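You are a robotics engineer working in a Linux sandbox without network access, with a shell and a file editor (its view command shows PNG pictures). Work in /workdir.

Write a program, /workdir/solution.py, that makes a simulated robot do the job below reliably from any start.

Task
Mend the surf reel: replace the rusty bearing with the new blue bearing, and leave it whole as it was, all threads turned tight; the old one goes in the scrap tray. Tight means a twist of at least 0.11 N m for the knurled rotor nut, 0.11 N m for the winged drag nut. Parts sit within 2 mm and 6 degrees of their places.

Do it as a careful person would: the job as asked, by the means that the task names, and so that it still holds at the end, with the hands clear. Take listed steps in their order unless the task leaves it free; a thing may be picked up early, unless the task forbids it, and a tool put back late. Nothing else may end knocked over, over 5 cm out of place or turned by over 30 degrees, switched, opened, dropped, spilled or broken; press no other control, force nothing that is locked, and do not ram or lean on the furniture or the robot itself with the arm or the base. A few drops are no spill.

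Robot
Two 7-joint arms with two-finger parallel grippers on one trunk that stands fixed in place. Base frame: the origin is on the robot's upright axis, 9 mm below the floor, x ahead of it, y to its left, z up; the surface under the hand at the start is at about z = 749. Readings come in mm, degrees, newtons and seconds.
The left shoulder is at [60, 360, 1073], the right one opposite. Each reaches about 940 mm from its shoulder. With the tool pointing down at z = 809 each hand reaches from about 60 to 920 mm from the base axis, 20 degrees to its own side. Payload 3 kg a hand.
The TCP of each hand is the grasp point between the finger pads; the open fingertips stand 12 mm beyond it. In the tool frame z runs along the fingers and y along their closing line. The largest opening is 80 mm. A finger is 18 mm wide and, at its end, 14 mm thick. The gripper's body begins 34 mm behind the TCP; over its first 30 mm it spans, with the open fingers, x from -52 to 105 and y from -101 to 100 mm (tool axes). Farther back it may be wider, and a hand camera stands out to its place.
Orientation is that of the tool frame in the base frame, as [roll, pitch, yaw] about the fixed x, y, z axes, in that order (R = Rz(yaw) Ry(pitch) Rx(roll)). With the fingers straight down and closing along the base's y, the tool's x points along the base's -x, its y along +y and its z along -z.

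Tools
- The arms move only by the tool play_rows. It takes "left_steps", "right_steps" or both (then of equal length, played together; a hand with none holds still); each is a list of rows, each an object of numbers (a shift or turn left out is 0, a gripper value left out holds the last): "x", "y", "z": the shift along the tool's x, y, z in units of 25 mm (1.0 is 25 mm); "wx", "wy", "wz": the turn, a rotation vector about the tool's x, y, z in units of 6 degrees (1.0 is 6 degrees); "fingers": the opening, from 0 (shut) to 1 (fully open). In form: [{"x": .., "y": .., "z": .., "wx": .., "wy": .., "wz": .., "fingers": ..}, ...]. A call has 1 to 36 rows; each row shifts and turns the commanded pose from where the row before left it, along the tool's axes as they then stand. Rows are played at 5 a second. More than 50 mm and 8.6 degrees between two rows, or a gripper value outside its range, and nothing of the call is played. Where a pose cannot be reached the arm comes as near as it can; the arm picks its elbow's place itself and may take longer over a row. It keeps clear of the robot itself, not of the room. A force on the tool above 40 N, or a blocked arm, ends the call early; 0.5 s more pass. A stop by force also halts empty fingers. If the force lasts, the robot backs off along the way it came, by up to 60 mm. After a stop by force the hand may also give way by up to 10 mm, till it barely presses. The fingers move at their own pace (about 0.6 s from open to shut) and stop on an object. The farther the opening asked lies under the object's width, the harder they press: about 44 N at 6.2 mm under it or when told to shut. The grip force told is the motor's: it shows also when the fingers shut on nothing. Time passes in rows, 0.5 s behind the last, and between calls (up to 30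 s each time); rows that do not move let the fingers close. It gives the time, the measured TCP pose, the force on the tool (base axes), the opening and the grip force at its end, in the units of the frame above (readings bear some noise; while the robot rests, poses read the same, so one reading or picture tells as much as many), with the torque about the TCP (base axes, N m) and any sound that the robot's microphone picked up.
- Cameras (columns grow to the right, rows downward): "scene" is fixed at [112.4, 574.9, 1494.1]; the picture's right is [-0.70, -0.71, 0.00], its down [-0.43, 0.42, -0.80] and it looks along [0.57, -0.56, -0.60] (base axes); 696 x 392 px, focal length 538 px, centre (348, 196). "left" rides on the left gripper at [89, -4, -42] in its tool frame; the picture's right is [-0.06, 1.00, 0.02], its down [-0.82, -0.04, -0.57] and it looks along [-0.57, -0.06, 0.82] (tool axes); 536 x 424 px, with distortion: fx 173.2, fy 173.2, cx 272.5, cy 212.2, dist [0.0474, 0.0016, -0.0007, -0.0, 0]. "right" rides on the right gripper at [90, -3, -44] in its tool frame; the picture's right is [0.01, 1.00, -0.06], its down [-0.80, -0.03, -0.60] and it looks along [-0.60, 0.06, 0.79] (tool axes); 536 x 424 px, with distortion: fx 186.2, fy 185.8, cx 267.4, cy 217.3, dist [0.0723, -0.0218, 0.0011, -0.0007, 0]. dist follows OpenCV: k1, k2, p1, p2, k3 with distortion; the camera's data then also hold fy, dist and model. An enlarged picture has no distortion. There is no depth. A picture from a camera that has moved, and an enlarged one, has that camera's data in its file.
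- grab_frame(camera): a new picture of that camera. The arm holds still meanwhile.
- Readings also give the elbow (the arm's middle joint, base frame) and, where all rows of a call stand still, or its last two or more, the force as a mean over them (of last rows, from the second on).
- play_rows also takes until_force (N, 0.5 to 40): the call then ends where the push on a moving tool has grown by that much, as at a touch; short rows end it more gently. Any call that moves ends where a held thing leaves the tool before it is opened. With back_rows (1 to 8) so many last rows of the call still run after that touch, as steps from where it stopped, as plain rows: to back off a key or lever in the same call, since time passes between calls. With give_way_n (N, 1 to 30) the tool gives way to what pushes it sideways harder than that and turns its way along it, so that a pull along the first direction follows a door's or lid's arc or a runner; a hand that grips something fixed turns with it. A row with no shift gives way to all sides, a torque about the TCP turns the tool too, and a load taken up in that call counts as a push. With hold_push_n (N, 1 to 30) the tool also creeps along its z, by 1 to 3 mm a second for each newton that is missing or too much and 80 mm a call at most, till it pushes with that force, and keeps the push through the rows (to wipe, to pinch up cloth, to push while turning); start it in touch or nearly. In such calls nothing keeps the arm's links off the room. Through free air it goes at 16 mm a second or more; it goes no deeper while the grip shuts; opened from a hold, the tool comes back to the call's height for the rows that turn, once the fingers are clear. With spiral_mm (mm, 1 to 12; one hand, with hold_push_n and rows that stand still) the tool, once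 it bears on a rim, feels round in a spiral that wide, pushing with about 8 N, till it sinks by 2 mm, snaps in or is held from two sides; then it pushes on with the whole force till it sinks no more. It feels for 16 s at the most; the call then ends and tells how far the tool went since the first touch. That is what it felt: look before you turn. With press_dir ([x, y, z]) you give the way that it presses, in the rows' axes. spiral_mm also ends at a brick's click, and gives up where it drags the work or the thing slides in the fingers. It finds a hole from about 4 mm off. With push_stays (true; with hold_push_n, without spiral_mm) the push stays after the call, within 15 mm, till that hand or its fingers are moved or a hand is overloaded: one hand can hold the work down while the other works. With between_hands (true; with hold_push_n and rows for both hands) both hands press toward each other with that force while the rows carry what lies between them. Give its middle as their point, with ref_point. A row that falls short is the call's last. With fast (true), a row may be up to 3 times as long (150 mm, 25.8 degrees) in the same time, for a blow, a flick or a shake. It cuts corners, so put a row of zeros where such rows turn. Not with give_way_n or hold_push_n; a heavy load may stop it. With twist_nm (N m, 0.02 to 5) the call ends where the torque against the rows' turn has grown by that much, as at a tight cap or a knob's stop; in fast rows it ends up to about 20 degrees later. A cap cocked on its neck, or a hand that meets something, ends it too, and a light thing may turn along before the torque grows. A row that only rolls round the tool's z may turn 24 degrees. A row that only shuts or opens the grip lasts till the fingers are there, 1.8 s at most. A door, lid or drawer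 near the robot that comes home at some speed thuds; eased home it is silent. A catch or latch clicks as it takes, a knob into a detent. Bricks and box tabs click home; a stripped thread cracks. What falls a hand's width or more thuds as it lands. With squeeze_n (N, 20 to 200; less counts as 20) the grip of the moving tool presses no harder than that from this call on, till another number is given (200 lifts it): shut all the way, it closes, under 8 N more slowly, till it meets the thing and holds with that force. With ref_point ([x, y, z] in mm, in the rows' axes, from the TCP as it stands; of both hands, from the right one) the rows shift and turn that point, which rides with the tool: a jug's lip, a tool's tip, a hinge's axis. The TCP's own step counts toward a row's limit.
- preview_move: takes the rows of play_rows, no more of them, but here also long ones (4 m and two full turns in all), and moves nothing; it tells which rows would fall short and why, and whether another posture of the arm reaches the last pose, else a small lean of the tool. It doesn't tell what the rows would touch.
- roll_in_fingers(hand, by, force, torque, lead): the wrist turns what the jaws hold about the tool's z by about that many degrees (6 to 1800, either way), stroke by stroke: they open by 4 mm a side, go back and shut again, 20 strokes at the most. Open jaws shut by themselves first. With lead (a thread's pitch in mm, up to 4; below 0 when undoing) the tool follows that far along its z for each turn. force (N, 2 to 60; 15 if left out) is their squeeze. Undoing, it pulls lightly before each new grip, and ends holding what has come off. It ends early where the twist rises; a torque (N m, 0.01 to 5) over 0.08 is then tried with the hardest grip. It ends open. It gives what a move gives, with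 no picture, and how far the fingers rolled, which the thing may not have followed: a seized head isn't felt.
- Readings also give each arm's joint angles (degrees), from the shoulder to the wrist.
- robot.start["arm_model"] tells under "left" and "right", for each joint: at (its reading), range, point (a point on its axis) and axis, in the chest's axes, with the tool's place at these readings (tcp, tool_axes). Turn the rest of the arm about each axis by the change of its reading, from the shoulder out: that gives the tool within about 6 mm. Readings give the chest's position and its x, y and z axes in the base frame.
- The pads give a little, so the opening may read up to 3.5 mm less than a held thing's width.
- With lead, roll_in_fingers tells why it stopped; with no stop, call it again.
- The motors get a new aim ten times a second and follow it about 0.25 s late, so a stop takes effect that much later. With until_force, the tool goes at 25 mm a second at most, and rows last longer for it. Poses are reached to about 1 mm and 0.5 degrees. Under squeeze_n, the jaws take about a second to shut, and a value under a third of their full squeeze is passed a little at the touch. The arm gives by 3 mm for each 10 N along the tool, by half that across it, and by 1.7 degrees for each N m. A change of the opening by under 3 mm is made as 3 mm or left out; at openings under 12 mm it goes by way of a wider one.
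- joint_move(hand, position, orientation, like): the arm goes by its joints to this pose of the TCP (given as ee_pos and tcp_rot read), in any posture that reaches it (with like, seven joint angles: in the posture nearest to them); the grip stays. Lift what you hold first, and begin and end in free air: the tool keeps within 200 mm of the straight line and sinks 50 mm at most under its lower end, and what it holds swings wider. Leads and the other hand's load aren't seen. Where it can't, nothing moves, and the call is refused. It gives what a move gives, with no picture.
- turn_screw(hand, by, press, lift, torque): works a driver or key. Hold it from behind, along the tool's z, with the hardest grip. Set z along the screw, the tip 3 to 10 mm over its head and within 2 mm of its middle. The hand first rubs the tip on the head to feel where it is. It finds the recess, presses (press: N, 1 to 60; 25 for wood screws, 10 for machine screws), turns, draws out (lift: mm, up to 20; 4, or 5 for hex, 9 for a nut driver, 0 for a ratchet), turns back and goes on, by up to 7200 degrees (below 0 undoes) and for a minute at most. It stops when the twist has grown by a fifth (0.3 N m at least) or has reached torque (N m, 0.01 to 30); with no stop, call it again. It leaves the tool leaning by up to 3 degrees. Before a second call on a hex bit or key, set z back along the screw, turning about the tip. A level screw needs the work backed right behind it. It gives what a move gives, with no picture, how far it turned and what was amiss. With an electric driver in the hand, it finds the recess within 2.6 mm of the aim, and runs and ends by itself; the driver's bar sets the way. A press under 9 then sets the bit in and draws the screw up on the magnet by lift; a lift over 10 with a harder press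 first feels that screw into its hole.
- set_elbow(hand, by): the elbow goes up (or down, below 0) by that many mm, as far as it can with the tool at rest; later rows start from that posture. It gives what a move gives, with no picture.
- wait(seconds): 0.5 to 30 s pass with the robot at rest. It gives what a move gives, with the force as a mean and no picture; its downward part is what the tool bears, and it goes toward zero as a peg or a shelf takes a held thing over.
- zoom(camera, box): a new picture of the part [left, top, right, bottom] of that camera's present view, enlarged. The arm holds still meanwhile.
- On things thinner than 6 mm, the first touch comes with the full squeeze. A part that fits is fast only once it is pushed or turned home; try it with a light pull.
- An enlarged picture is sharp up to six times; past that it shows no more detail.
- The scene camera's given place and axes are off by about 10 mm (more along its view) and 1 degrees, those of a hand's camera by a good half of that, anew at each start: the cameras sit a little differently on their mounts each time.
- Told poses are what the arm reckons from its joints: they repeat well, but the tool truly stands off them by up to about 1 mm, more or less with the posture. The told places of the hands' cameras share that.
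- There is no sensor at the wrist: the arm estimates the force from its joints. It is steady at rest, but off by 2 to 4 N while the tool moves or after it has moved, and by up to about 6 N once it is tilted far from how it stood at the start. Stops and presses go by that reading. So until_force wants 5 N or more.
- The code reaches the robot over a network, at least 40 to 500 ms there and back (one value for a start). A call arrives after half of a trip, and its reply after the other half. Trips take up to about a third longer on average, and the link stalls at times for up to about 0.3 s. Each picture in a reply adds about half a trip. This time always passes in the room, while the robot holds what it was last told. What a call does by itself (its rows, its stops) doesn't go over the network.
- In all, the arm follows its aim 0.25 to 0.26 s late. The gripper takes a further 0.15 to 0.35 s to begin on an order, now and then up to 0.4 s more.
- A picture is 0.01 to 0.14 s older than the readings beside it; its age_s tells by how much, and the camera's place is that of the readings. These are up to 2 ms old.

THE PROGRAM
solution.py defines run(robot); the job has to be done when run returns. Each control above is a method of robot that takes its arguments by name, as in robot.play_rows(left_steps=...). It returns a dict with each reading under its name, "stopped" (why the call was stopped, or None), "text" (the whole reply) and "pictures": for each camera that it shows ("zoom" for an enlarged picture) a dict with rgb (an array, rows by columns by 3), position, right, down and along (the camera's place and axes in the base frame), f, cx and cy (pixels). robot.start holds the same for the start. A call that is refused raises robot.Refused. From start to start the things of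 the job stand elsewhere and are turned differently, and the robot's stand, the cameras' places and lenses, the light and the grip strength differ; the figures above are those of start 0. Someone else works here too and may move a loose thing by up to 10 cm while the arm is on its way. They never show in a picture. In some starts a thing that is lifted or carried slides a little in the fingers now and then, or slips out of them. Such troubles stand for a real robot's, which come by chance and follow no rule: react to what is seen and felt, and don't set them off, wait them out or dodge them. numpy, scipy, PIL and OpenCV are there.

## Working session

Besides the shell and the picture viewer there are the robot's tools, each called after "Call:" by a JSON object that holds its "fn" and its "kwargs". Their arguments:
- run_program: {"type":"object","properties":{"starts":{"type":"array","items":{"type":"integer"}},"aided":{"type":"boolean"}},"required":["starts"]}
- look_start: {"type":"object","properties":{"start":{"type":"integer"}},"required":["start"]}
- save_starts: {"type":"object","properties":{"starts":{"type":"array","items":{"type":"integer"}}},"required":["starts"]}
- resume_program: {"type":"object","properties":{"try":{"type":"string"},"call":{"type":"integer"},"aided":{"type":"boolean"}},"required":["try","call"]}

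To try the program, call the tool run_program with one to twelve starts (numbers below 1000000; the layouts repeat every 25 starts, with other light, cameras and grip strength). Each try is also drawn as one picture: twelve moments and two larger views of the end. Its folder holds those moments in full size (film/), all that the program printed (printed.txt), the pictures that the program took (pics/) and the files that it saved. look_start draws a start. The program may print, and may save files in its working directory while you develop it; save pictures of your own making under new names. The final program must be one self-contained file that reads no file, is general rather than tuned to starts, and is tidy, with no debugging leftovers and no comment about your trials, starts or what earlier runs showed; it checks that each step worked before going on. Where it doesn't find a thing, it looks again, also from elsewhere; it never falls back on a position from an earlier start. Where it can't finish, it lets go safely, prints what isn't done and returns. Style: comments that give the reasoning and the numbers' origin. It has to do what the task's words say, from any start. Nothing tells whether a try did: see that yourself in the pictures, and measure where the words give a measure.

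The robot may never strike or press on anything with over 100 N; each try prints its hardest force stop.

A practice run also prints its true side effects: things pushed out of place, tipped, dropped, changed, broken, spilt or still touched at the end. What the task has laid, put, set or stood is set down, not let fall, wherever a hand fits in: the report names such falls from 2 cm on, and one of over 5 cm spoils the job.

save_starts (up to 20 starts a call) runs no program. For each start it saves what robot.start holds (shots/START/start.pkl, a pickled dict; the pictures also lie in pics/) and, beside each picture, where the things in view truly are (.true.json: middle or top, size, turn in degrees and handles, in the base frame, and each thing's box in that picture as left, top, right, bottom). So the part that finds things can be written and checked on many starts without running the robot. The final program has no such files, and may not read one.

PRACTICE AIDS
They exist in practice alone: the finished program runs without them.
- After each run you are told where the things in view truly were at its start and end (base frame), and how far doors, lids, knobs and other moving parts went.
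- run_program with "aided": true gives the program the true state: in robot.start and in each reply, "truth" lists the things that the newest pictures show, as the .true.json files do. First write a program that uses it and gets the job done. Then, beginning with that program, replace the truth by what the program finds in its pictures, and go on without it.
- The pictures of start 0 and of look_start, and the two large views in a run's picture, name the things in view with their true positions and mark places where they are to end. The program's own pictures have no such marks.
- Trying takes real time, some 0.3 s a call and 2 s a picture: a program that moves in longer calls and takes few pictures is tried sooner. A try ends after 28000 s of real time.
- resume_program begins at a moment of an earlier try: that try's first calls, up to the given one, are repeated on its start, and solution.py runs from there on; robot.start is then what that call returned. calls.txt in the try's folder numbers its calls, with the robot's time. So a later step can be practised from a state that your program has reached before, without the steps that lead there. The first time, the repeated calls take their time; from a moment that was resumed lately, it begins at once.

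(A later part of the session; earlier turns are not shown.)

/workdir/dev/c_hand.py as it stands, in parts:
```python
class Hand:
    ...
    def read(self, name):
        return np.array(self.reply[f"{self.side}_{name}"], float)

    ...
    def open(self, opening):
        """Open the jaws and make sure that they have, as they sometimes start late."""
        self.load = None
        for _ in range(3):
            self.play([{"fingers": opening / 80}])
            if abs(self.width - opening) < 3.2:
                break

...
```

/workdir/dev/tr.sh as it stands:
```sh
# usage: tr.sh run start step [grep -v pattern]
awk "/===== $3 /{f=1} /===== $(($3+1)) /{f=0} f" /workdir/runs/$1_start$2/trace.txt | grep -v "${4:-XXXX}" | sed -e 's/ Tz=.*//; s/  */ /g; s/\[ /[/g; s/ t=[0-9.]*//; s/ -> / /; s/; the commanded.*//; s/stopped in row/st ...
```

Call:
{"fn": "run_program", "kwargs": {"starts": [150,151,152,153,154,155,156,157,158,159,160,161]}}

```text
start 150: the program ran to its end; ended at 1716 s after 871 calls; force stops 1, the hardest at 40 N; side effects: none; picture: runs/068_start150/film.png
truly, at the start (base frame, mm): blue bearing middle [453.0, 65.0, 754.0], turned -21.0 degrees; surf reel rotor middle [607.0, 84.0, 861.0], turned -89.0 degrees; surf reel spool middle [599.0, 84.0, 881.0], turned -89.0 degrees; winged drag nut middle [599.0, 84.0, 915.0], turned -89.0 degrees; scrap tray top [666.0, -88.0, 753.0], turned -97.0 degrees; gear cover middle [655.0, -363.0, 768.0], turned -112.0 degrees; pawl spring middle [619.0, 333.0, 753.0], turned -167.0 degrees; scrap tray middle [666.0, -88.0, 760.0], turned -97.0 degrees; red pawl middle [530.0, 432.0, 753.0], turned -20.0 degrees; red pawl middle [571.0, 435.0, 753.0], turned -19.0 degrees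; pawl spring middle [636.0, 432.0, 753.0], turned -160.0 degrees; fly reel spool middle [717.0, 354.0, 769.0], turned -131.0 degrees; wooden grip middle [516.0, 518.0, 761.0], turned -71.0 degrees
truly, at the end (base frame, mm): surf reel rotor middle [607.0, 84.0, 861.0], turned -89.0 degrees; surf reel spool middle [599.0, 84.0, 881.0], turned -136.0 degrees; winged drag nut middle [599.0, 84.0, 915.0], turned 164.0 degrees; rusty bearing middle [665.0, -88.0, 758.0], turned -95.0 degrees; scrap tray top [666.0, -88.0, 753.0], turned -97.0 degrees; twin grip handle middle [428.0, -635.0, 764.0], turned -101.0 degrees; brass drive gear middle [428.0, -517.0, 754.0], turned -64.0 degrees; pinion gear middle [479.0, -505.0, 756.0], turned -137.0 degrees; wooden grip middle [516.0, 518.0, 761.0], turned -71.0 degrees
axis [599.2  84.1 750. ] slack 0.00 91.0 1.0 left
!! 920.5 12 bearing stopped in row 4 (left hand): the force on the too
The reel is mended.
0:32 1:21 2:158 3:33 4:24 5:31 6:35 7:273 8:47 9:40 10:81 11:72 12:74 13:46 14:61 15:332 16:9 17:37 18:48 19:51 20:170 21:19 22:14

start 151: the program ran to its end; ended at 1783 s after 864 calls; force stops 1, the hardest at 40 N; side effects: none; picture: runs/068_start151/film.png
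truly, at the start (base frame, mm): blue bearing middle [498.0, 0.0, 746.0], turned 30.0 degrees; surf reel rotor middle [630.0, 60.0, 852.0], turned -93.0 degrees; surf reel spool middle [621.0, 60.0, 873.0], turned -93.0 degrees; winged drag nut middle [621.0, 60.0, 907.0], turned 178.0 degrees; scrap tray top [599.0, -73.0, 744.0], turned -78.0 degrees
truly, at the end (base frame, mm): surf reel rotor middle [630.0, 60.0, 852.0], turned -93.0 degrees; surf reel spool middle [622.0, 60.0, 873.0], turned -111.0 degrees; winged drag nut middle [621.0, 60.0, 907.0], turned 179.0 degrees; rusty bearing middle [597.0, -75.0, 750.0], turned -79.0 degrees; scrap tray top [599.0, -73.0, 744.0], turned -78.0 degrees; brass drive gear middle [398.0, -544.0, 745.0], turned -80.0 degrees; twin grip handle middle [463.0, -639.0, 755.0], turned -54.0 degrees; pinion gear middle [479.0, -545.0, 748.0], turned -120.0 degrees
axis [620.8  59.9 741.1] slack 0.61 178.0 -3.5 left
!! 940.3 12 bearing stopped in row 4 (left hand): the force on the too
The reel is mended.
0:34 1:19 2:166 3:34 4:22 5:35 6:35 7:287 8:47 9:37 10:76 11:70 12:80 13:54 14:60 15:373 16:10 17:39 18:39 19:52 20:173 21:22 22:13

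start 152: the program ran to its end; ended at 1809 s after 866 calls; force stops 0; side effects: none; picture: runs/068_start152/film.png
truly, at the start (base frame, mm): blue bearing middle [625.0, -136.0, 742.0], turned 97.0 degrees; surf reel rotor middle [755.0, -117.0, 849.0], turned -91.0 degrees; surf reel spool middle [746.0, -116.0, 869.0], turned -91.0 degrees; winged drag nut middle [746.0, -116.0, 904.0], turned 61.0 degrees; scrap tray top [743.0, -273.0, 741.0], turned -87.0 degrees; gear bridge middle [576.0, -558.0, 774.0], turned -110.0 degrees; gear cover middle [708.0, -613.0, 756.0], turned -53.0 degrees; scrap tray middle [743.0, -273.0, 748.0], turned -87.0 degrees
truly, at the end (base frame, mm): blue bearing middle [747.0, -116.0, 830.0], turned 48.0 degrees; surf reel rotor middle [755.0, -117.0, 849.0], turned -91.0 degrees; surf reel spool middle [747.0, -116.0, 869.0], turned -121.0 degrees; winged drag nut middle [746.0, -116.0, 903.0], turned 179.0 degrees; rusty bearing middle [742.0, -274.0, 746.0], turned -54.0 degrees; scrap tray top [743.0, -273.0, 741.0], turned -87.0 degrees
axis [ 746.2 -115.3  737.6] slack 0.35 61.0 -1.5 right
The reel is mended.
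0:36 1:19 2:163 3:31 4:21 5:37 6:34 7:282 8:48 9:45 10:90 11:73 12:77 13:50 14:51 15:343 16:10 17:38 18:48 19:97 20:173 21:24 22:14

start 153: the program ran to its end; ended at 1932 s after 883 calls; force stops 0; side effects: none; picture: runs/068_start153/film.png
truly, at the start (base frame, mm): blue bearing middle [540.0, 142.0, 739.0], turned 134.0 degrees; surf reel rotor middle [661.0, 46.0, 845.0], turned -95.0 degrees; surf reel spool middle [652.0, 47.0, 866.0], turned -95.0 degrees; winged drag nut middle [652.0, 47.0, 901.0], turned -116.0 degrees; scrap tray top [618.0, -129.0, 737.0], turned -114.0 degrees; red pawl middle [627.0, 371.0, 737.0], turned -20.0 degrees; bronze click wheel middle [617.0, 416.0, 737.0], turned -115.0 degrees; red pawl middle [691.0, 356.0, 737.0], turned -2.0 degrees; pawl spring middle [709.0, 295.0, 737.0], turned 162.0 degrees; scrap tray middle [618.0, -129.0, 744.0], turned -114.0 degrees; fly reel spool middle [810.0, 315.0, 753.0], turned -117.0 degrees; pawl spring middle [751.0, 436.0, 737.0], turned 145.0 degrees; gear cover middle [657.0, -419.0, 752.0], turned -130.0 degrees
truly, at the end (base frame, mm): surf reel rotor middle [661.0, 46.0, 845.0], turned -96.0 degrees; surf reel spool middle [653.0, 46.0, 866.0], turned -39.0 degrees; winged drag nut middle [652.0, 47.0, 900.0], turned -14.0 degrees; rusty bearing middle [616.0, -130.0, 743.0], turned 114.0 degrees; scrap tray top [618.0, -129.0, 737.0], turned -114.0 degrees
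axis [652.1  47.1 734.2] slack 1.10 64.0 -5.0 left
The reel is mended.
0:39 1:23 2:136 3:36 4:25 5:45 6:36 7:310 8:50 9:42 10:80 11:75 12:81 13:57 14:56 15:437 16:34 17:56 18:43 19:42 20:181 21:24 22:15

start 154: the program ran to its end; ended at 1900 s after 832 calls; force stops 0; side effects: none; picture: runs/068_start154/film.png
truly, at the start (base frame, mm): blue bearing middle [756.0, 271.0, 737.0], turned 171.0 degrees; surf reel rotor middle [778.0, 163.0, 844.0], turned -83.0 degrees; surf reel spool middle [770.0, 162.0, 864.0], turned -83.0 degrees; winged drag nut middle [770.0, 162.0, 898.0], turned -83.0 degrees; scrap tray top [699.0, -6.0, 736.0], turned -68.0 degrees
truly, at the end (base frame, mm): surf reel rotor middle [779.0, 162.0, 844.0], turned -84.0 degrees; surf reel spool middle [770.0, 162.0, 864.0], turned -86.0 degrees; winged drag nut middle [770.0, 162.0, 898.0], turned -16.0 degrees; rusty bearing middle [698.0, -6.0, 741.0], turned -19.0 degrees; scrap tray top [699.0, -6.0, 736.0], turned -68.0 degrees
axis [770.7 161.6 732.6] slack 0.24 96.0 7.0 left
The reel is mended.
0:40 1:26 2:175 3:34 4:24 5:34 6:34 7:313 8:51 9:40 10:87 11:82 12:87 13:51 14:54 15:355 16:40 17:40 18:44 19:53 20:186 21:26 22:15

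start 155: the program ran to its end; ended at 1741 s after 849 calls; force stops 0; side effects: none; picture: runs/068_start155/film.png
truly, at the start (base frame, mm): blue bearing middle [551.0, 162.0, 747.0], turned 173.0 degrees; surf reel rotor middle [583.0, 43.0, 853.0], turned -89.0 degrees; surf reel spool middle [575.0, 43.0, 874.0], turned -89.0 degrees; winged drag nut middle [575.0, 43.0, 909.0], turned -164.0 degrees; scrap tray top [549.0, -163.0, 745.0], turned -105.0 degrees; scrap tray middle [549.0, -163.0, 752.0], turned -105.0 degrees; gear cover middle [642.0, -440.0, 760.0], turned -139.0 degrees; surf reel leaflet middle [847.0, 6.0, 874.0], turned -87.0 degrees; red pawl middle [503.0, 299.0, 745.0], turned 25.0 degrees; gear bridge middle [482.0, -458.0, 778.0], turned -24.0 degrees
truly, at the end (base frame, mm): surf reel rotor middle [583.0, 43.0, 853.0], turned -89.0 degrees; surf reel spool middle [575.0, 42.0, 874.0], turned -76.0 degrees; winged drag nut middle [575.0, 43.0, 908.0], turned 179.0 degrees; rusty bearing middle [548.0, -162.0, 751.0], turned -50.0 degrees; scrap tray top [549.0, -163.0, 745.0], turned -105.0 degrees; brass drive gear middle [471.0, -566.0, 746.0], turned -98.0 degrees
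axis [574.7  43.3 741.7] slack 1.88 14.0 1.0 left
The reel is mended.
0:34 1:31 2:130 3:30 4:20 5:32 6:32 7:279 8:51 9:38 10:82 11:75 12:71 13:57 14:55 15:365 16:32 17:40 18:39 19:44 20:163 21:20 22:14

start 156: the program ran to its end; ended at 1833 s after 853 calls; force stops 0; side effects: none; picture: runs/068_start156/film.png
truly, at the start (base frame, mm): blue bearing middle [640.0, 92.0, 745.0], turned 73.0 degrees; surf reel rotor middle [538.0, 3.0, 852.0], turned -92.0 degrees; surf reel spool middle [530.0, 4.0, 872.0], turned -92.0 degrees; winged drag nut middle [530.0, 4.0, 907.0], turned 86.0 degrees; scrap tray top [476.0, -134.0, 743.0], turned -118.0 degrees; pawl spring middle [555.0, 265.0, 744.0], turned -150.0 degrees; red pawl middle [487.0, 296.0, 744.0], turned -14.0 degrees; pawl spring middle [555.0, 370.0, 744.0], turned 169.0 degrees; scrap tray middle [476.0, -134.0, 751.0], turned -118.0 degrees; fly reel spool middle [715.0, 381.0, 760.0], turned -88.0 degrees; red pawl middle [479.0, 392.0, 744.0], turned -27.0 degrees
truly, at the end (base frame, mm): surf reel rotor middle [539.0, 3.0, 852.0], turned -92.0 degrees; surf reel spool middle [530.0, 3.0, 872.0], turned -108.0 degrees; winged drag nut middle [530.0, 4.0, 906.0], turned 164.0 degrees; rusty bearing middle [474.0, -135.0, 749.0], turned -90.0 degrees; scrap tray top [476.0, -134.0, 743.0], turned -118.0 degrees; brass drive gear middle [388.0, -600.0, 745.0], turned -76.0 degrees; pinion gear middle [452.0, -561.0, 747.0], turned -76.0 degrees; twin grip handle middle [348.0, -705.0, 755.0], turned -48.0 degrees; red sealed bearing middle [483.0, -592.0, 745.0], turned -122.0 degrees; gear bridge middle [403.0, -472.0, 777.0], turned -96.0 degrees
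axis [529.4   3.8 740.1] slack 1.45 87.0 -2.0 left
The reel is mended.
0:37 1:26 2:149 3:33 4:22 5:34 6:33 7:305 8:50 9:42 10:87 11:76 12:86 13:62 14:62 15:340 16:10 17:40 18:48 19:58 20:179 21:22 22:24

start 157: the program ran to its end; ended at 2131 s after 882 calls; force stops 0; side effects: none; picture: runs/068_start157/film.png
truly, at the start (base frame, mm): blue bearing middle [615.0, -114.0, 745.0], turned 43.0 degrees; surf reel rotor middle [793.0, -79.0, 851.0], turned -85.0 degrees; surf reel spool middle [785.0, -80.0, 872.0], turned -85.0 degrees; winged drag nut middle [785.0, -80.0, 908.0], turned -112.0 degrees; scrap tray top [705.0, 85.0, 743.0], turned -166.0 degrees; bronze click wheel middle [672.0, 314.0, 743.0], turned -89.0 degrees
truly, at the end (base frame, mm): blue bearing middle [785.0, -80.0, 833.0], turned 63.0 degrees; surf reel rotor middle [793.0, -79.0, 851.0], turned -85.0 degrees; surf reel spool middle [785.0, -80.0, 872.0], turned -42.0 degrees; winged drag nut middle [785.0, -80.0, 906.0], turned 162.0 degrees; rusty bearing middle [705.0, 84.0, 749.0], turned -125.0 degrees; scrap tray top [705.0, 85.0, 743.0], turned -166.0 degrees
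axis [785.4 -79.7 740. ] slack 1.89 68.0 5.0 right
The reel is mended.
0:42 1:26 2:154 3:39 4:28 5:37 6:37 7:377 8:58 9:42 10:90 11:92 12:96 13:50 14:61 15:484 16:12 17:46 18:48 19:48 20:209 21:30 22:16

start 158: the program ran to its end; ended at 2038 s after 982 calls; force stops 0; side effects: none; picture: runs/068_start158/film.png
truly, at the start (base frame, mm): blue bearing middle [670.0, 123.0, 746.0], turned -48.0 degrees; surf reel rotor middle [640.0, 13.0, 852.0], turned -89.0 degrees; surf reel spool middle [632.0, 13.0, 873.0], turned -89.0 degrees; winged drag nut middle [632.0, 13.0, 907.0], turned -89.0 degrees; scrap tray top [581.0, -152.0, 744.0], turned -83.0 degrees; scrap tray middle [581.0, -152.0, 751.0], turned -83.0 degrees; red pawl middle [536.0, 300.0, 744.0], turned 27.0 degrees; red pawl middle [575.0, 341.0, 744.0], turned 19.0 degrees; pawl spring middle [663.0, 261.0, 744.0], turned 144.0 degrees
truly, at the end (base frame, mm): surf reel rotor middle [640.0, 13.0, 852.0], turned -89.0 degrees; surf reel spool middle [632.0, 13.0, 873.0], turned -91.0 degrees; winged drag nut middle [632.0, 13.0, 907.0], turned 164.0 degrees; rusty bearing middle [578.0, -153.0, 750.0], turned 115.0 degrees; scrap tray top [581.0, -152.0, 744.0], turned -83.0 degrees; brass drive gear middle [457.0, -572.0, 745.0], turned -122.0 degrees
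axis [631.5  13.2 740.6] slack 0.14 91.0 1.0 left
!! 860.6 11 tray stopped in row 12 (left hand): the held thing left
!! 973.7 12 bearing stopped in row 9 (left hand): the held thing left 
The reel is mended.
0:34 1:40 2:156 3:31 4:20 5:37 6:31 7:292 8:47 9:40 10:83 11:132 12:222 13:49 14:124 15:329 16:33 17:38 18:40 19:48 20:170 21:21 22:13

start 159: the program ran to its end; ended at 1686 s after 859 calls; force stops 0; side effects: none; picture: runs/068_start159/film.png
truly, at the start (base frame, mm): blue bearing middle [695.0, 79.0, 745.0], turned 93.0 degrees; surf reel rotor middle [771.0, -83.0, 851.0], turned -90.0 degrees; surf reel spool middle [762.0, -83.0, 872.0], turned -90.0 degrees; winged drag nut middle [762.0, -83.0, 907.0], turned 22.0 degrees; scrap tray top [767.0, -237.0, 743.0], turned -123.0 degrees; red pawl middle [705.0, 236.0, 743.0], turned 81.0 degrees; scrap tray middle [767.0, -237.0, 750.0], turned -123.0 degrees
truly, at the end (base frame, mm): blue bearing middle [763.0, -83.0, 833.0], turned 126.0 degrees; surf reel rotor middle [771.0, -83.0, 851.0], turned -90.0 degrees; surf reel spool middle [763.0, -83.0, 872.0], turned -47.0 degrees; winged drag nut middle [762.0, -83.0, 906.0], turned 161.0 degrees; rusty bearing middle [766.0, -237.0, 749.0], turned -47.0 degrees; scrap tray top [767.0, -237.0, 743.0], turned -123.0 degrees
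axis [763.  -83.5 739.4] slack 1.42 22.0 0.5 right
The reel is mended.
0:32 1:28 2:135 3:29 4:25 5:35 6:31 7:275 8:45 9:38 10:84 11:72 12:72 13:41 14:50 15:356 16:9 17:38 18:36 19:38 20:179 21:21 22:12

start 160: the program ran to its end; ended at 1855 s after 919 calls; force stops 0; side effects: none; picture: runs/068_start160/film.png
truly, at the start (base frame, mm): blue bearing middle [420.0, 100.0, 739.0], turned 65.0 degrees; surf reel rotor middle [550.0, 55.0, 846.0], turned -93.0 degrees; surf reel spool middle [542.0, 55.0, 866.0], turned -93.0 degrees; winged drag nut middle [542.0, 55.0, 901.0], turned -9.0 degrees; scrap tray top [491.0, -93.0, 738.0], turned -81.0 degrees; red pawl middle [535.0, 322.0, 738.0], turned 68.0 degrees; red pawl middle [513.0, 393.0, 738.0], turned -7.0 degrees; pawl spring middle [639.0, 375.0, 738.0], turned 165.0 degrees; bronze click wheel middle [489.0, 434.0, 737.0], turned -52.0 degrees
truly, at the end (base frame, mm): surf reel rotor middle [551.0, 54.0, 846.0], turned -93.0 degrees; surf reel spool middle [542.0, 55.0, 866.0], turned -140.0 degrees; winged drag nut middle [542.0, 55.0, 900.0], turned 165.0 degrees; rusty bearing middle [491.0, -92.0, 743.0], turned 73.0 degrees; scrap tray top [491.0, -93.0, 738.0], turned -81.0 degrees; twin grip handle middle [351.0, -605.0, 749.0], turned -140.0 degrees; pinion gear middle [448.0, -582.0, 741.0], turned -99.0 degrees
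axis [541.7  55.6 734.4] slack 1.28 169.0 -3.5 left
The reel is mended.
0:33 1:18 2:146 3:33 4:20 5:37 6:35 7:285 8:47 9:36 10:78 11:70 12:76 13:48 14:55 15:481 16:9 17:41 18:42 19:58 20:167 21:20 22:13

start 161: the program ran to its end; ended at 1685 s after 790 calls; force stops 0; side effects: none; picture: runs/068_start161/film.png
truly, at the start (base frame, mm): blue bearing middle [661.0, 402.0, 752.0], turned -20.0 degrees; surf reel rotor middle [794.0, 155.0, 859.0], turned -86.0 degrees; surf reel spool middle [786.0, 154.0, 879.0], turned -86.0 degrees; winged drag nut middle [786.0, 154.0, 915.0], turned 108.0 degrees; scrap tray top [582.0, 244.0, 751.0], turned 108.0 degrees; scrap tray middle [582.0, 244.0, 758.0], turned 108.0 degrees
truly, at the end (base frame, mm): blue bearing middle [786.0, 154.0, 840.0], turned -74.0 degrees; bearing retainer middle [785.0, 154.0, 843.0], turned -71.0 degrees; surf reel rotor middle [795.0, 154.0, 859.0], turned -89.0 degrees; clicker gear middle [596.0, 355.0, 750.0], turned -4.0 degrees; red spool shim middle [656.0, 335.0, 749.0], turned -3.0 degrees; surf reel spool middle [655.0, 75.0, 771.0], turned -89.0 degrees; knurled rotor nut middle [786.0, 154.0, 860.0], turned -4.0 degrees; winged drag nut middle [666.0, 163.0, 756.0], turned -180.0 degrees; rusty bearing middle [581.0, 245.0, 756.0], turned -81.0 degrees; scrap tray top [582.0, 244.0, 751.0], turned 108.0 degrees
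axis [785.8 154.1 749. ] slack 1.29 108.0 4.0 left
Couldn't refit and tighten the rotor nut: the rotor nut doesn't get tight.
Not done: refit and tighten the rotor nut; turn the rotor back; refit the clicker gear; refit the shim; refit the spool; refit and tighten the drag nut; check the reel; check the scrap tray.
0:37 1:25 2:130 3:30 4:22 5:32 6:36 7:286 8:50 9:41 10:76 11:71 12:123 13:50 14:51
```

```bash
cd /workdir && awk '/===== 15 /{f=1} f' runs/068_start161/trace.txt | grep -v "TRUTH\|settle" | sed 's/ j=.*//; s/  */ /g; s/ t=[0-9.]*//; s/ -> / /; s/; the commanded.*//; s/ #[0-9]*//' | cut -c1-130 | awk '/roll -90/{f=1} f' | grep -v "^ grip 19.1 200 True" | head -90
```

```text
 roll -90 -0.6 True l at=[ -0.2 0.1 112.3] y=-131 l=0 w=19.1 g=33 F=[-1.1 -1.4 4.6] Tz=-0.07
 move -86.0 25 True l at=[ 0.4 -0.5 144. ] y=-86 l=25 w=24.1 g=0 F=[-0.8 -1.1 1.6] Tz=0.05
 feel True l at=[ 0.4 -0.5 144. ] y=-86 l=25 w=24.1 g=0 F=[-0.8 -1.1 1.6] Tz=0.05
 travel -86.0 25 25 True l at=[ 0.4 -0.5 144. ] y=-86 l=25 w=24.1 g=0 F=[-0.8 -1.1 1.6] Tz=0.05
 move True l at=[ -0.8 0.5 145.5] y=-86 l=25 w=24.1 g=0 F=[-0.4 -1.4 0.2] Tz=-0.06
 move True l at=[ 0.3 0.2 144.2] y=-86 l=25 w=24.1 g=0 F=[-0.6 -0.8 0.5] Tz=0.0
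 move True l at=[ 0.2 0.3 145.7] y=-86 l=25 w=24.1 g=0 F=[-1. -0.5 -0.2] Tz=-0.04
 move True l at=[ 0. -1. 144.3] y=-86 l=25 w=24.1 g=0 F=[-1.3 0. 0.2] Tz=0.0
 move True l at=[ 0. 0.3 145.5] y=-86 l=25 w=24.1 g=0 F=[-1.7 -0.8 -1.3] Tz=0.01
 move -86.0 25 True l at=[ -0.6 0. 119.2] y=-86 l=25 w=24.1 g=0 F=[-0.6 -0.6 0.4] Tz=-0.07
 feel True l at=[ -0.6 0. 119.2] y=-86 l=25 w=24.1 g=0 F=[-0.6 -0.6 0.4] Tz=-0.07
 grip 19.1 True l at=[ -0.3 0.1 116.6] y=-42 l=25 w=19.5 g=33 F=[-1.1 -2.7 -1.9] Tz=0.01
 move -130.0 True l at=[ 0.2 0.4 116.3] y=-130 l=25 w=19.5 g=33 F=[-0.5 -1.3 0.3] Tz=-0.26
 grip 19.1 True l at=[ 0. 0.3 116.3] y=-42 l=25 w=19.5 g=33 F=[-1.1 -0.2 -0.1] Tz=-0.01
 move -130.0 True l at=[ 0. 0. 116.1] y=-130 l=25 w=19.5 g=33 F=[0.1 0.2 1.7] Tz=-0.19
 grip 19.1 True l at=[ -0.5 0.5 115.7] y=-42 l=25 w=19.3 g=33 F=[-1.1 0.7 0. ] Tz=-0.14
 move -130.0 True l at=[ 0.2 0.3 115.8] y=-130 l=25 w=19.3 g=33 F=[ 1. -1.3 1. ] Tz=-0.06
 grip 19.1 True l at=[ 0.1 -0.1 116.7] y=-42 l=25 w=19.3 g=33 F=[-2. -0.5 0.5] Tz=-0.02
 move -130.0 True l at=[ -0.1 -0.1 116.6] y=-130 l=25 w=19.1 g=33 F=[ 2.5 -4.7 1.3] Tz=-0.18
 grip 19.1 True l at=[ 0. -0. 116.4] y=-42 l=25 w=19.3 g=33 F=[-2. -0.6 -0.9] Tz=-0.1
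 move -130.0 True l at=[ -0. -0.1 116.3] y=-130 l=25 w=19.3 g=34 F=[ 0. -1.3 1.1] Tz=-0.23
 grip 19.1 True l at=[ -0.4 0.1 116.3] y=-42 l=25 w=19.3 g=33 F=[ 0.7 -0.7 -0.2] Tz=-0.11
 move -130.0 True l at=[ 0.2 0.3 116.2] y=-130 l=25 w=19.3 g=33 F=[ 1.8 -1.2 1.1] Tz=-0.06
 grip 19.1 True l at=[ -0.4 0.3 116.7] y=-42 l=25 w=19.1 g=33 F=[-1. 0.4 -0.1] Tz=0.02
 move -130.0 True l at=[ 0.3 0.4 116.9] y=-130 l=25 w=19.1 g=33 F=[ 0.7 -1.2 4.9] Tz=-0.12
 grip 19.1 True l at=[ 0.1 -0.1 116. ] y=-42 l=25 w=19.3 g=33 F=[-1.6 -2. -0.1] Tz=-0.02
 move -130.0 True l at=[ -0.2 -0.2 116.1] y=-130 l=25 w=19.1 g=33 F=[ 0.3 -2.2 1.5] Tz=-0.14
 grip 19.1 True l at=[ -0.1 -0.1 116.4] y=-42 l=25 w=19.3 g=33 F=[-0.9 0.2 -1. ] Tz=-0.03
 move -130.0 True l at=[ -0.2 0. 116.3] y=-130 l=25 w=19.3 g=33 F=[ 3.9 -4.7 0.1] Tz=-0.04
 grip 19.1 True l at=[ -0.2 0.2 116.1] y=-42 l=25 w=19.3 g=33 F=[-2.7 -0.3 0.5] Tz=-0.11
 move -130.0 True l at=[ -0.1 -0.1 115.9] y=-130 l=25 w=19.3 g=33 F=[-0.5 -0.6 0.8] Tz=-0.03
 grip 19.1 True l at=[ -0.2 -0.1 116.5] y=-42 l=25 w=19.3 g=33 F=[-0.8 1.8 -0.2] Tz=-0.1
 move -130.0 True l at=[ -0.3 0.2 116.2] y=-130 l=25 w=19.3 g=32 F=[ 2.7 -4.6 1.2] Tz=-0.1
 grip 19.1 True l at=[ -0.1 0.1 116.5] y=-42 l=25 w=19.3 g=33 F=[-0.7 -0.5 0.3] Tz=-0.05
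 move -130.0 True l at=[ 0.2 0.1 116.3] y=-130 l=25 w=19.3 g=33 F=[ 1.7 -0.6 1.7] Tz=0.02
 grip 19.1 True l at=[ -0.4 0.2 116.7] y=-42 l=25 w=19.3 g=33 F=[-1.1 1. 0. ] Tz=-0.01
 move -130.0 True l at=[ 0.1 0.2 116.7] y=-130 l=25 w=19.3 g=32 F=[ 0.9 -2.7 0.7] Tz=-0.1
 grip 19.1 True l at=[ 0.1 -0.2 116.3] y=-42 l=25 w=19.3 g=33 F=[-3. 0.7 -0.7] Tz=-0.04
 move -130.0 True l at=[ -0.2 -0.2 116.2] y=-130 l=25 w=19.3 g=33 F=[ 2.1 -2.8 1.6] Tz=-0.07
 grip 19.1 True l at=[ -0.4 0.2 116.5] y=-42 l=25 w=19.3 g=33 F=[-3.6 -0.4 -0.2] Tz=0.05
 move -130.0 True l at=[ 0.1 0.2 116.4] y=-130 l=25 w=19.3 g=33 F=[ 2.7 -0.4 0.8] Tz=0.0
 grip 19.1 True l at=[ 0. 0. 116.9] y=-42 l=25 w=19.3 g=33 F=[-2.2 -0.1 -1. ] Tz=0.08
 move -130.0 True l at=[ -0. 0.1 116.7] y=-130 l=25 w=19.3 g=33 F=[ 2.7 -0.8 1. ] Tz=-0.11
 grip 19.1 True l at=[ 0.1 -0.1 116. ] y=-42 l=25 w=19.3 g=33 F=[-1.6 -0.8 0.9] Tz=0.07
 move -130.0 True l at=[ -0.2 -0. 115.9] y=-130 l=25 w=19.3 g=33 F=[ 4.1 -4.3 0.5] Tz=-0.09
 grip 19.1 True l at=[ -0. 0.2 116.4] y=-42 l=25 w=19.1 g=33 F=[-1.8 -0.7 -1.1] Tz=-0.01
 move -130.0 True l at=[ -0.1 0.2 116.4] y=-130 l=25 w=19.3 g=33 F=[ 2.7 -1.3 0.4] Tz=-0.17
 grip 19.1 True l at=[ 0.2 -0.1 116.1] y=-42 l=25 w=19.3 g=33 F=[-1.8 -1. -0.2] Tz=0.04
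 move -130.0 True l at=[ 0. -0. 116.3] y=-130 l=25 w=19.3 g=33 F=[0.5 0.3 1.4] Tz=-0.13
 grip 19.1 True l at=[ -0.2 0.3 116.5] y=-42 l=25 w=19.1 g=33 F=[-0.5 -0.5 -0.7] Tz=-0.13
 move -130.0 True l at=[ 0.1 0.3 116.7] y=-130 l=25 w=19.1 g=33 F=[ 3.7 -1.3 -0.1] Tz=-0.1
 grip 19.1 True l at=[ -0.2 0.2 116.5] y=-42 l=25 w=19.1 g=33 F=[-1.1 0.4 0.1] Tz=-0.09
 move -130.0 True l at=[ 0.4 0.2 116.5] y=-130 l=25 w=19.1 g=33 F=[ 2. -2.5 0.7] Tz=-0.14
 grip 19.1 True l at=[ 0.1 -0.1 115.9] y=-42 l=25 w=19.1 g=33 F=[-0.3 0.3 0.1] Tz=0.0
 move -130.0 True l at=[ -0.2 -0.1 115.9] y=-130 l=25 w=19.1 g=33 F=[ 4.8 -3.6 1. ] Tz=-0.15
 grip 19.1 True l at=[ 0. -0. 116.4] y=-42 l=25 w=18.9 g=32 F=[-1.1 0. -1. ] Tz=0.04
 move -130.0 True l at=[ -0.3 -0.1 116.5] y=-130 l=25 w=18.9 g=33 F=[ 2.1 -3.2 0.2] Tz=0.07
 grip 19.1 True l at=[ -0.5 0.3 116. ] y=-42 l=25 w=18.9 g=33 F=[-1.7 -1.4 -0.3] Tz=0.08
 move -130.0 True l at=[ 0.5 0.6 116.5] y=-130 l=25 w=19.3 g=34 F=[ 3.2 -1. 0.7] Tz=-0.11
 grip 19.1 True l at=[ -0. -0.2 116.2] y=-42 l=25 w=19.1 g=33 F=[-3.1 -1. 0.4] Tz=-0.05
 move -130.0 True l at=[ 0.5 0.7 116.8] y=-130 l=25 w=19.3 g=33 F=[ 4.7 -2.7 0.5] Tz=-0.24
 grip 19.1 True l at=[ 0. -0.2 115.9] y=-42 l=25 w=19.3 g=33 F=[-0.4 -1.2 -1.4] Tz=0.03
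 | stopped in row 5 (left hand): the torque grew by the amount asked
 move -130.0 False l at=[ -0.1 -0.1 116.1] y=-68 l=25 w=19.1 g=33 F=[-1.2 -1.1 -0.2] Tz=0.11
 grip 19.1 True l at=[ -0.1 -0.2 115.8] y=-42 l=25 w=19.3 g=33 F=[-0.2 -0.2 -0.3] Tz=-0.08
 | stopped in row 3 (left hand): the torque grew by the amount asked
 move -130.0 False l at=[ 0.1 -0.3 115.8] y=-58 l=25 w=18.7 g=33 F=[-1.8 -0.7 0.2] Tz=-0.1
 grip 19.1 True l at=[ -0.1 -0.1 115.8] y=-42 l=25 w=19.3 g=33 F=[-2.8 -1.4 0.2] Tz=0.04
 move -130.0 True l at=[ 0.6 0.7 116.8] y=-130 l=25 w=19.3 g=33 F=[ 4.5 -0.2 1.3] Tz=-0.01
 grip 19.1 True l at=[ -0.1 -0.1 116.1] y=-42 l=25 w=19.3 g=33 F=[-1.6 -1. -0.9] Tz=-0.03
 move -130.0 True l at=[ 0.2 0.2 117. ] y=-130 l=25 w=19.3 g=33 F=[ 2.1 -0.9 3. ] Tz=-0.29
 grip 19.1 True l at=[ -0.1 -0. 115.5] y=-42 l=25 w=19.3 g=33 F=[-1.5 0. -0.2] Tz=-0.09
 move -130.0 True l at=[ 0.3 0.3 116.6] y=-130 l=25 w=19.3 g=33 F=[3.4 0.2 1.7] Tz=-0.07
 grip 19.1 True l at=[ -0.2 0.2 116.1] y=-42 l=25 w=19.1 g=33 F=[-2.2 -0.4 -0.8] Tz=0.06
 move -130.0 True l at=[ 0.5 0.6 116.8] y=-130 l=25 w=19.3 g=33 F=[ 4.9 -1.3 2.3] Tz=-0.26
 grip 19.1 True l at=[ -0.2 0.1 116.4] y=-42 l=25 w=19.1 g=33 F=[-0.3 -0.8 -0.6] Tz=0.03
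 move -130.0 True l at=[ 0.4 0.8 116.9] y=-130 l=25 w=19.3 g=33 F=[ 6.3 -2.9 1.4] Tz=-0.03
 grip 19.1 True l at=[ -0.2 -0. 116.3] y=-42 l=25 w=19.1 g=33 F=[-0.5 0.2 0.9] Tz=-0.12
 | stopped in row 5 (left hand): the torque grew by the amount asked
 move -130.0 False l at=[ -0.4 0.4 116.3] y=-66 l=25 w=19.1 g=33 F=[-1.9 -1.7 -2. ] Tz=0.05
 grip 19.1 True l at=[ 0.6 -0.7 116.1] y=-42 l=25 w=19.3 g=33 F=[-0.8 1.1 -0.1] Tz=-0.1
 move -130.0 True l at=[ 0.8 1.2 116.5] y=-130 l=25 w=19.3 g=33 F=[0.9 0.1 1.1] Tz=-0.01
 grip 19.1 True l at=[ 0.5 -0.3 116. ] y=-42 l=25 w=19.1 g=33 F=[-1.9 -0.5 0.6] Tz=0.04
 move -130.0 True l at=[ 0.7 1. 116.6] y=-130 l=25 w=19.3 g=32 F=[ 3.1 -0.8 1.8] Tz=-0.19
 grip 19.1 True l at=[ 0.5 -0.2 116. ] y=-42 l=25 w=19.3 g=33 F=[-1.9 0. -1.1] Tz=0.02
 move -130.0 True l at=[ 0.5 0.9 116.8] y=-130 l=25 w=19.3 g=34 F=[1.5 2.1 0.2] Tz=-0.07
 grip 19.1 True l at=[ 0.3 -0.2 116. ] y=-42 l=25 w=19.3 g=33 F=[-1.1 0.2 -0.4] Tz=0.01
 move -130.0 True l at=[ 0.5 0.7 116.7] y=-130 l=25 w=19.3 g=32 F=[-1.6 1. 3.2] Tz=-0.09
 grip 19.1 True l at=[ 0.2 -0.2 116.4] y=-42 l=25 w=19.1 g=33 F=[-0.7 0.3 -0.7] Tz=-0.14
 | stopped in row 4 (left hand): the torque grew by the amount asked
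```

```bash
cd /workdir && python3 - <<'E'
import re,glob,numpy as np
for f in sorted(glob.glob('/workdir/runs/06[058]_*/trace.txt')):
    t=open(f).read()
    if '===== 15' not in t: continue
    t=t.split('===== 15')[1].split('===== 16')[0].split('roll -90')[1];L=t.split('\n');s='';G=[];Z=[];T=[]
    for i,l in enumerate(L):
        if 'grip 19.1' in l:
            y0=int(re.search(r' y=(-?\d+)',l)[1]);G.append(int(re.search(r' g=(\d+)',l)[1]));Z.append(float(re.search(r'at=\[.*? ([\d.]+) *\]',l)[1]))
            m=[x for x in L[i+1:i+3] if 'move' in x]
            if 'False' in l or not m: s+='x';continue
            d=abs(int(re.search(r' y=(-?\d+)',m[0])[1])-y0);s+='.' if 'True' in m[0] else f' {d} '
            T.append(float(re.search(r'Tz=(\S+)',m[0])[1])-float(re.search(r'Tz=(\S+)',l)[1]))
    print(f[14:26],int(np.median(G)),'%.1f %+.2f'%(np.mean(Z[-4:]),np.mean(T[:22])),s)
E
grep -n "" runs/068_start161/calls.txt | tail -8 | cut -c1-200; tail -6 runs/068_start161/trace.txt | cut -c1-120
```

```text
060_start50/ 34 116.2 +0.01 ...... 66 .... 88 ........... 88  16  31  0 .
060_start53/ 37 116.1 +0.04 ... 46 .. 88 .... 40 . 88  88 ...... 88 .. 86  12  20  22 .
060_start55/ 35 116.1 +0.01 . 88  88 .......... 88 ... 88 . 87 ... 63  8  15  1 .
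060_start56/ 33 116.1 -0.13 ........................ 15 . 14  8 . 13  0 . 6 .... 7 .. 28 .. 10  8  16 .
060_start58/ 31 116.3 +0.01 ........ 88 ............... 2  24 . 0  0  87 . 1  0  0 .
060_start59/ 37 116.0 +0.05 .. 88 .. 70 ..... 87 ...... 7  88 .. 88 . 54  0  18  0 .
065_start101 34 116.1 +0.00 .......... 88 .......... 38 . 17 .. 5 . 3  26  21 .
065_start102 31 116.3 -0.01  88 ..... 87 ...... 87 ......... 65  22  14  21 .
065_start104 34 115.8 +0.09 ..... 88 . 78 ... 62 . 28 . 38 ..... 23 .. 88 .. 20  10  7 .
065_start107 28 116.0 +0.16  58 .. 72  72  50 .. 45  47 . 11 . 49 .. 72 . 59 . 72  72  39 . 72 . 72  36 . 40  72 . 12  71  15  39  14 .
065_start108 40 116.2 -0.14 ............ 88 .......... 82  8 .. 9  6 . 12  6  88 . 11  7 .. 8  11  33 .
065_start110 28 115.8 +0.23 . 88  39  87 ... 87 . 87  34 .. 46 ... 81  30 . 87 .. 58  69  23  52  21  87  30  19 . 46  28  44  10  60  75  19  8  13 .
068_start150 31 116.2 -0.04 ....... 66 ............ 42  88 ... 19 . 0  1  2 .
068_start151 35 115.9 +0.17 .. 87  88  88  46 .. 87  88 ... 87  88 .. 53  87  74  74  77  69  34  79  61  11  8  55  1  4  5 .
068_start152 41 116.1 +0.02 ..... 87  87 ....... 88  88  87 . 4  88  88  87  88 . 70  14  13  11 .
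068_start153 26 116.1 +0.08 . 88 ............ 88 ... 68 ..... 88  1  88  88 . 1  40 . 1 . 1  18  16 .
068_start154 41 116.3 +0.05  88 ... 57 ... 88 ... 65 ........... 28  14  36 .
068_start155 31 116.3 -0.03 .............. 88 ........ 58  14  2  87  30  88 . 1  0  1 .
068_start156 32 116.0 +0.04 . 88  88 ............. 88 ...... 40  17  0 .
068_start157 35 116.0 +0.00 ........... 71 . 70 ............... 70  15 . 13 . 22  15 . 16  12  17 .
068_start158 32 116.1 +0.15 ..... 88 ..... 88 ............ 15  15  14 .
068_start159 36 116.2 -0.03 ... 88 ....... 33 ..... 88 ...... 73  16 . 5  30  42  14  14  10 .
068_start160 29 116.1 -0.26 ........................ 8 .. 21 ....... 1 . 15 . 4 .. 25  1  11 .
068_start161 33 116.1 -0.08 ......................... 26  16 ..... 24 .... 23  7 .. 51 ... 47 . 7 .... 27 ... 31 . 6  37 
783:783 1668.4 s play_rows
784:784 1670.1 s play_rows
785:785 1671.3 s play_rows
786:786 1673.3 s play_rows
787:787 1674.4 s play_rows
788:788 1675.5 s play_rows
789:789 1680.7 s play_rows
790:790 1684.8 s play_rows
    grip 19.1 -> True #785 t=1671.3 l at=[ -0.   -0.1 116.4] y=-42 l=25 w=19.1 g=33 F=[-0.8 -1.2 -0.4] Tz=-0.11 j=[ 36. 
      | stopped in row 7 (left hand): the torque grew by the amount asked; the commanded pose is now the measured one
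    move -130.0 -> False #786 t=1673.3 l at=[ -0.2   0.3 116.6] y=-79 l=25 w=19.3 g=33 F=[ 1.  -3.8  0.7] Tz=-0.17 j=[ 5
    move -78.9 24.6 -> True #789 t=1680.7 l at=[ -0.3   1.2 230. ] y=-79 l=25 w=33.4 g=0 F=[-0.8 -0.4 -2.2] Tz=-0.06 j=[
    feel -> True #789 t=1680.7 l at=[ -0.3   1.2 230. ] y=-79 l=25 w=33.4 g=0 F=[-0.8 -0.4 -2.2] Tz=-0.06 j=[ 56. -28.  
    move 0.0 0.0 -> True #790 t=1684.8 l at=[-406.   426.3  430.3] y=0 l=0 w=33.4 g=0 F=[ 1.6 -2.2 -1.3] Tz=-0.13 j=[ 13
```

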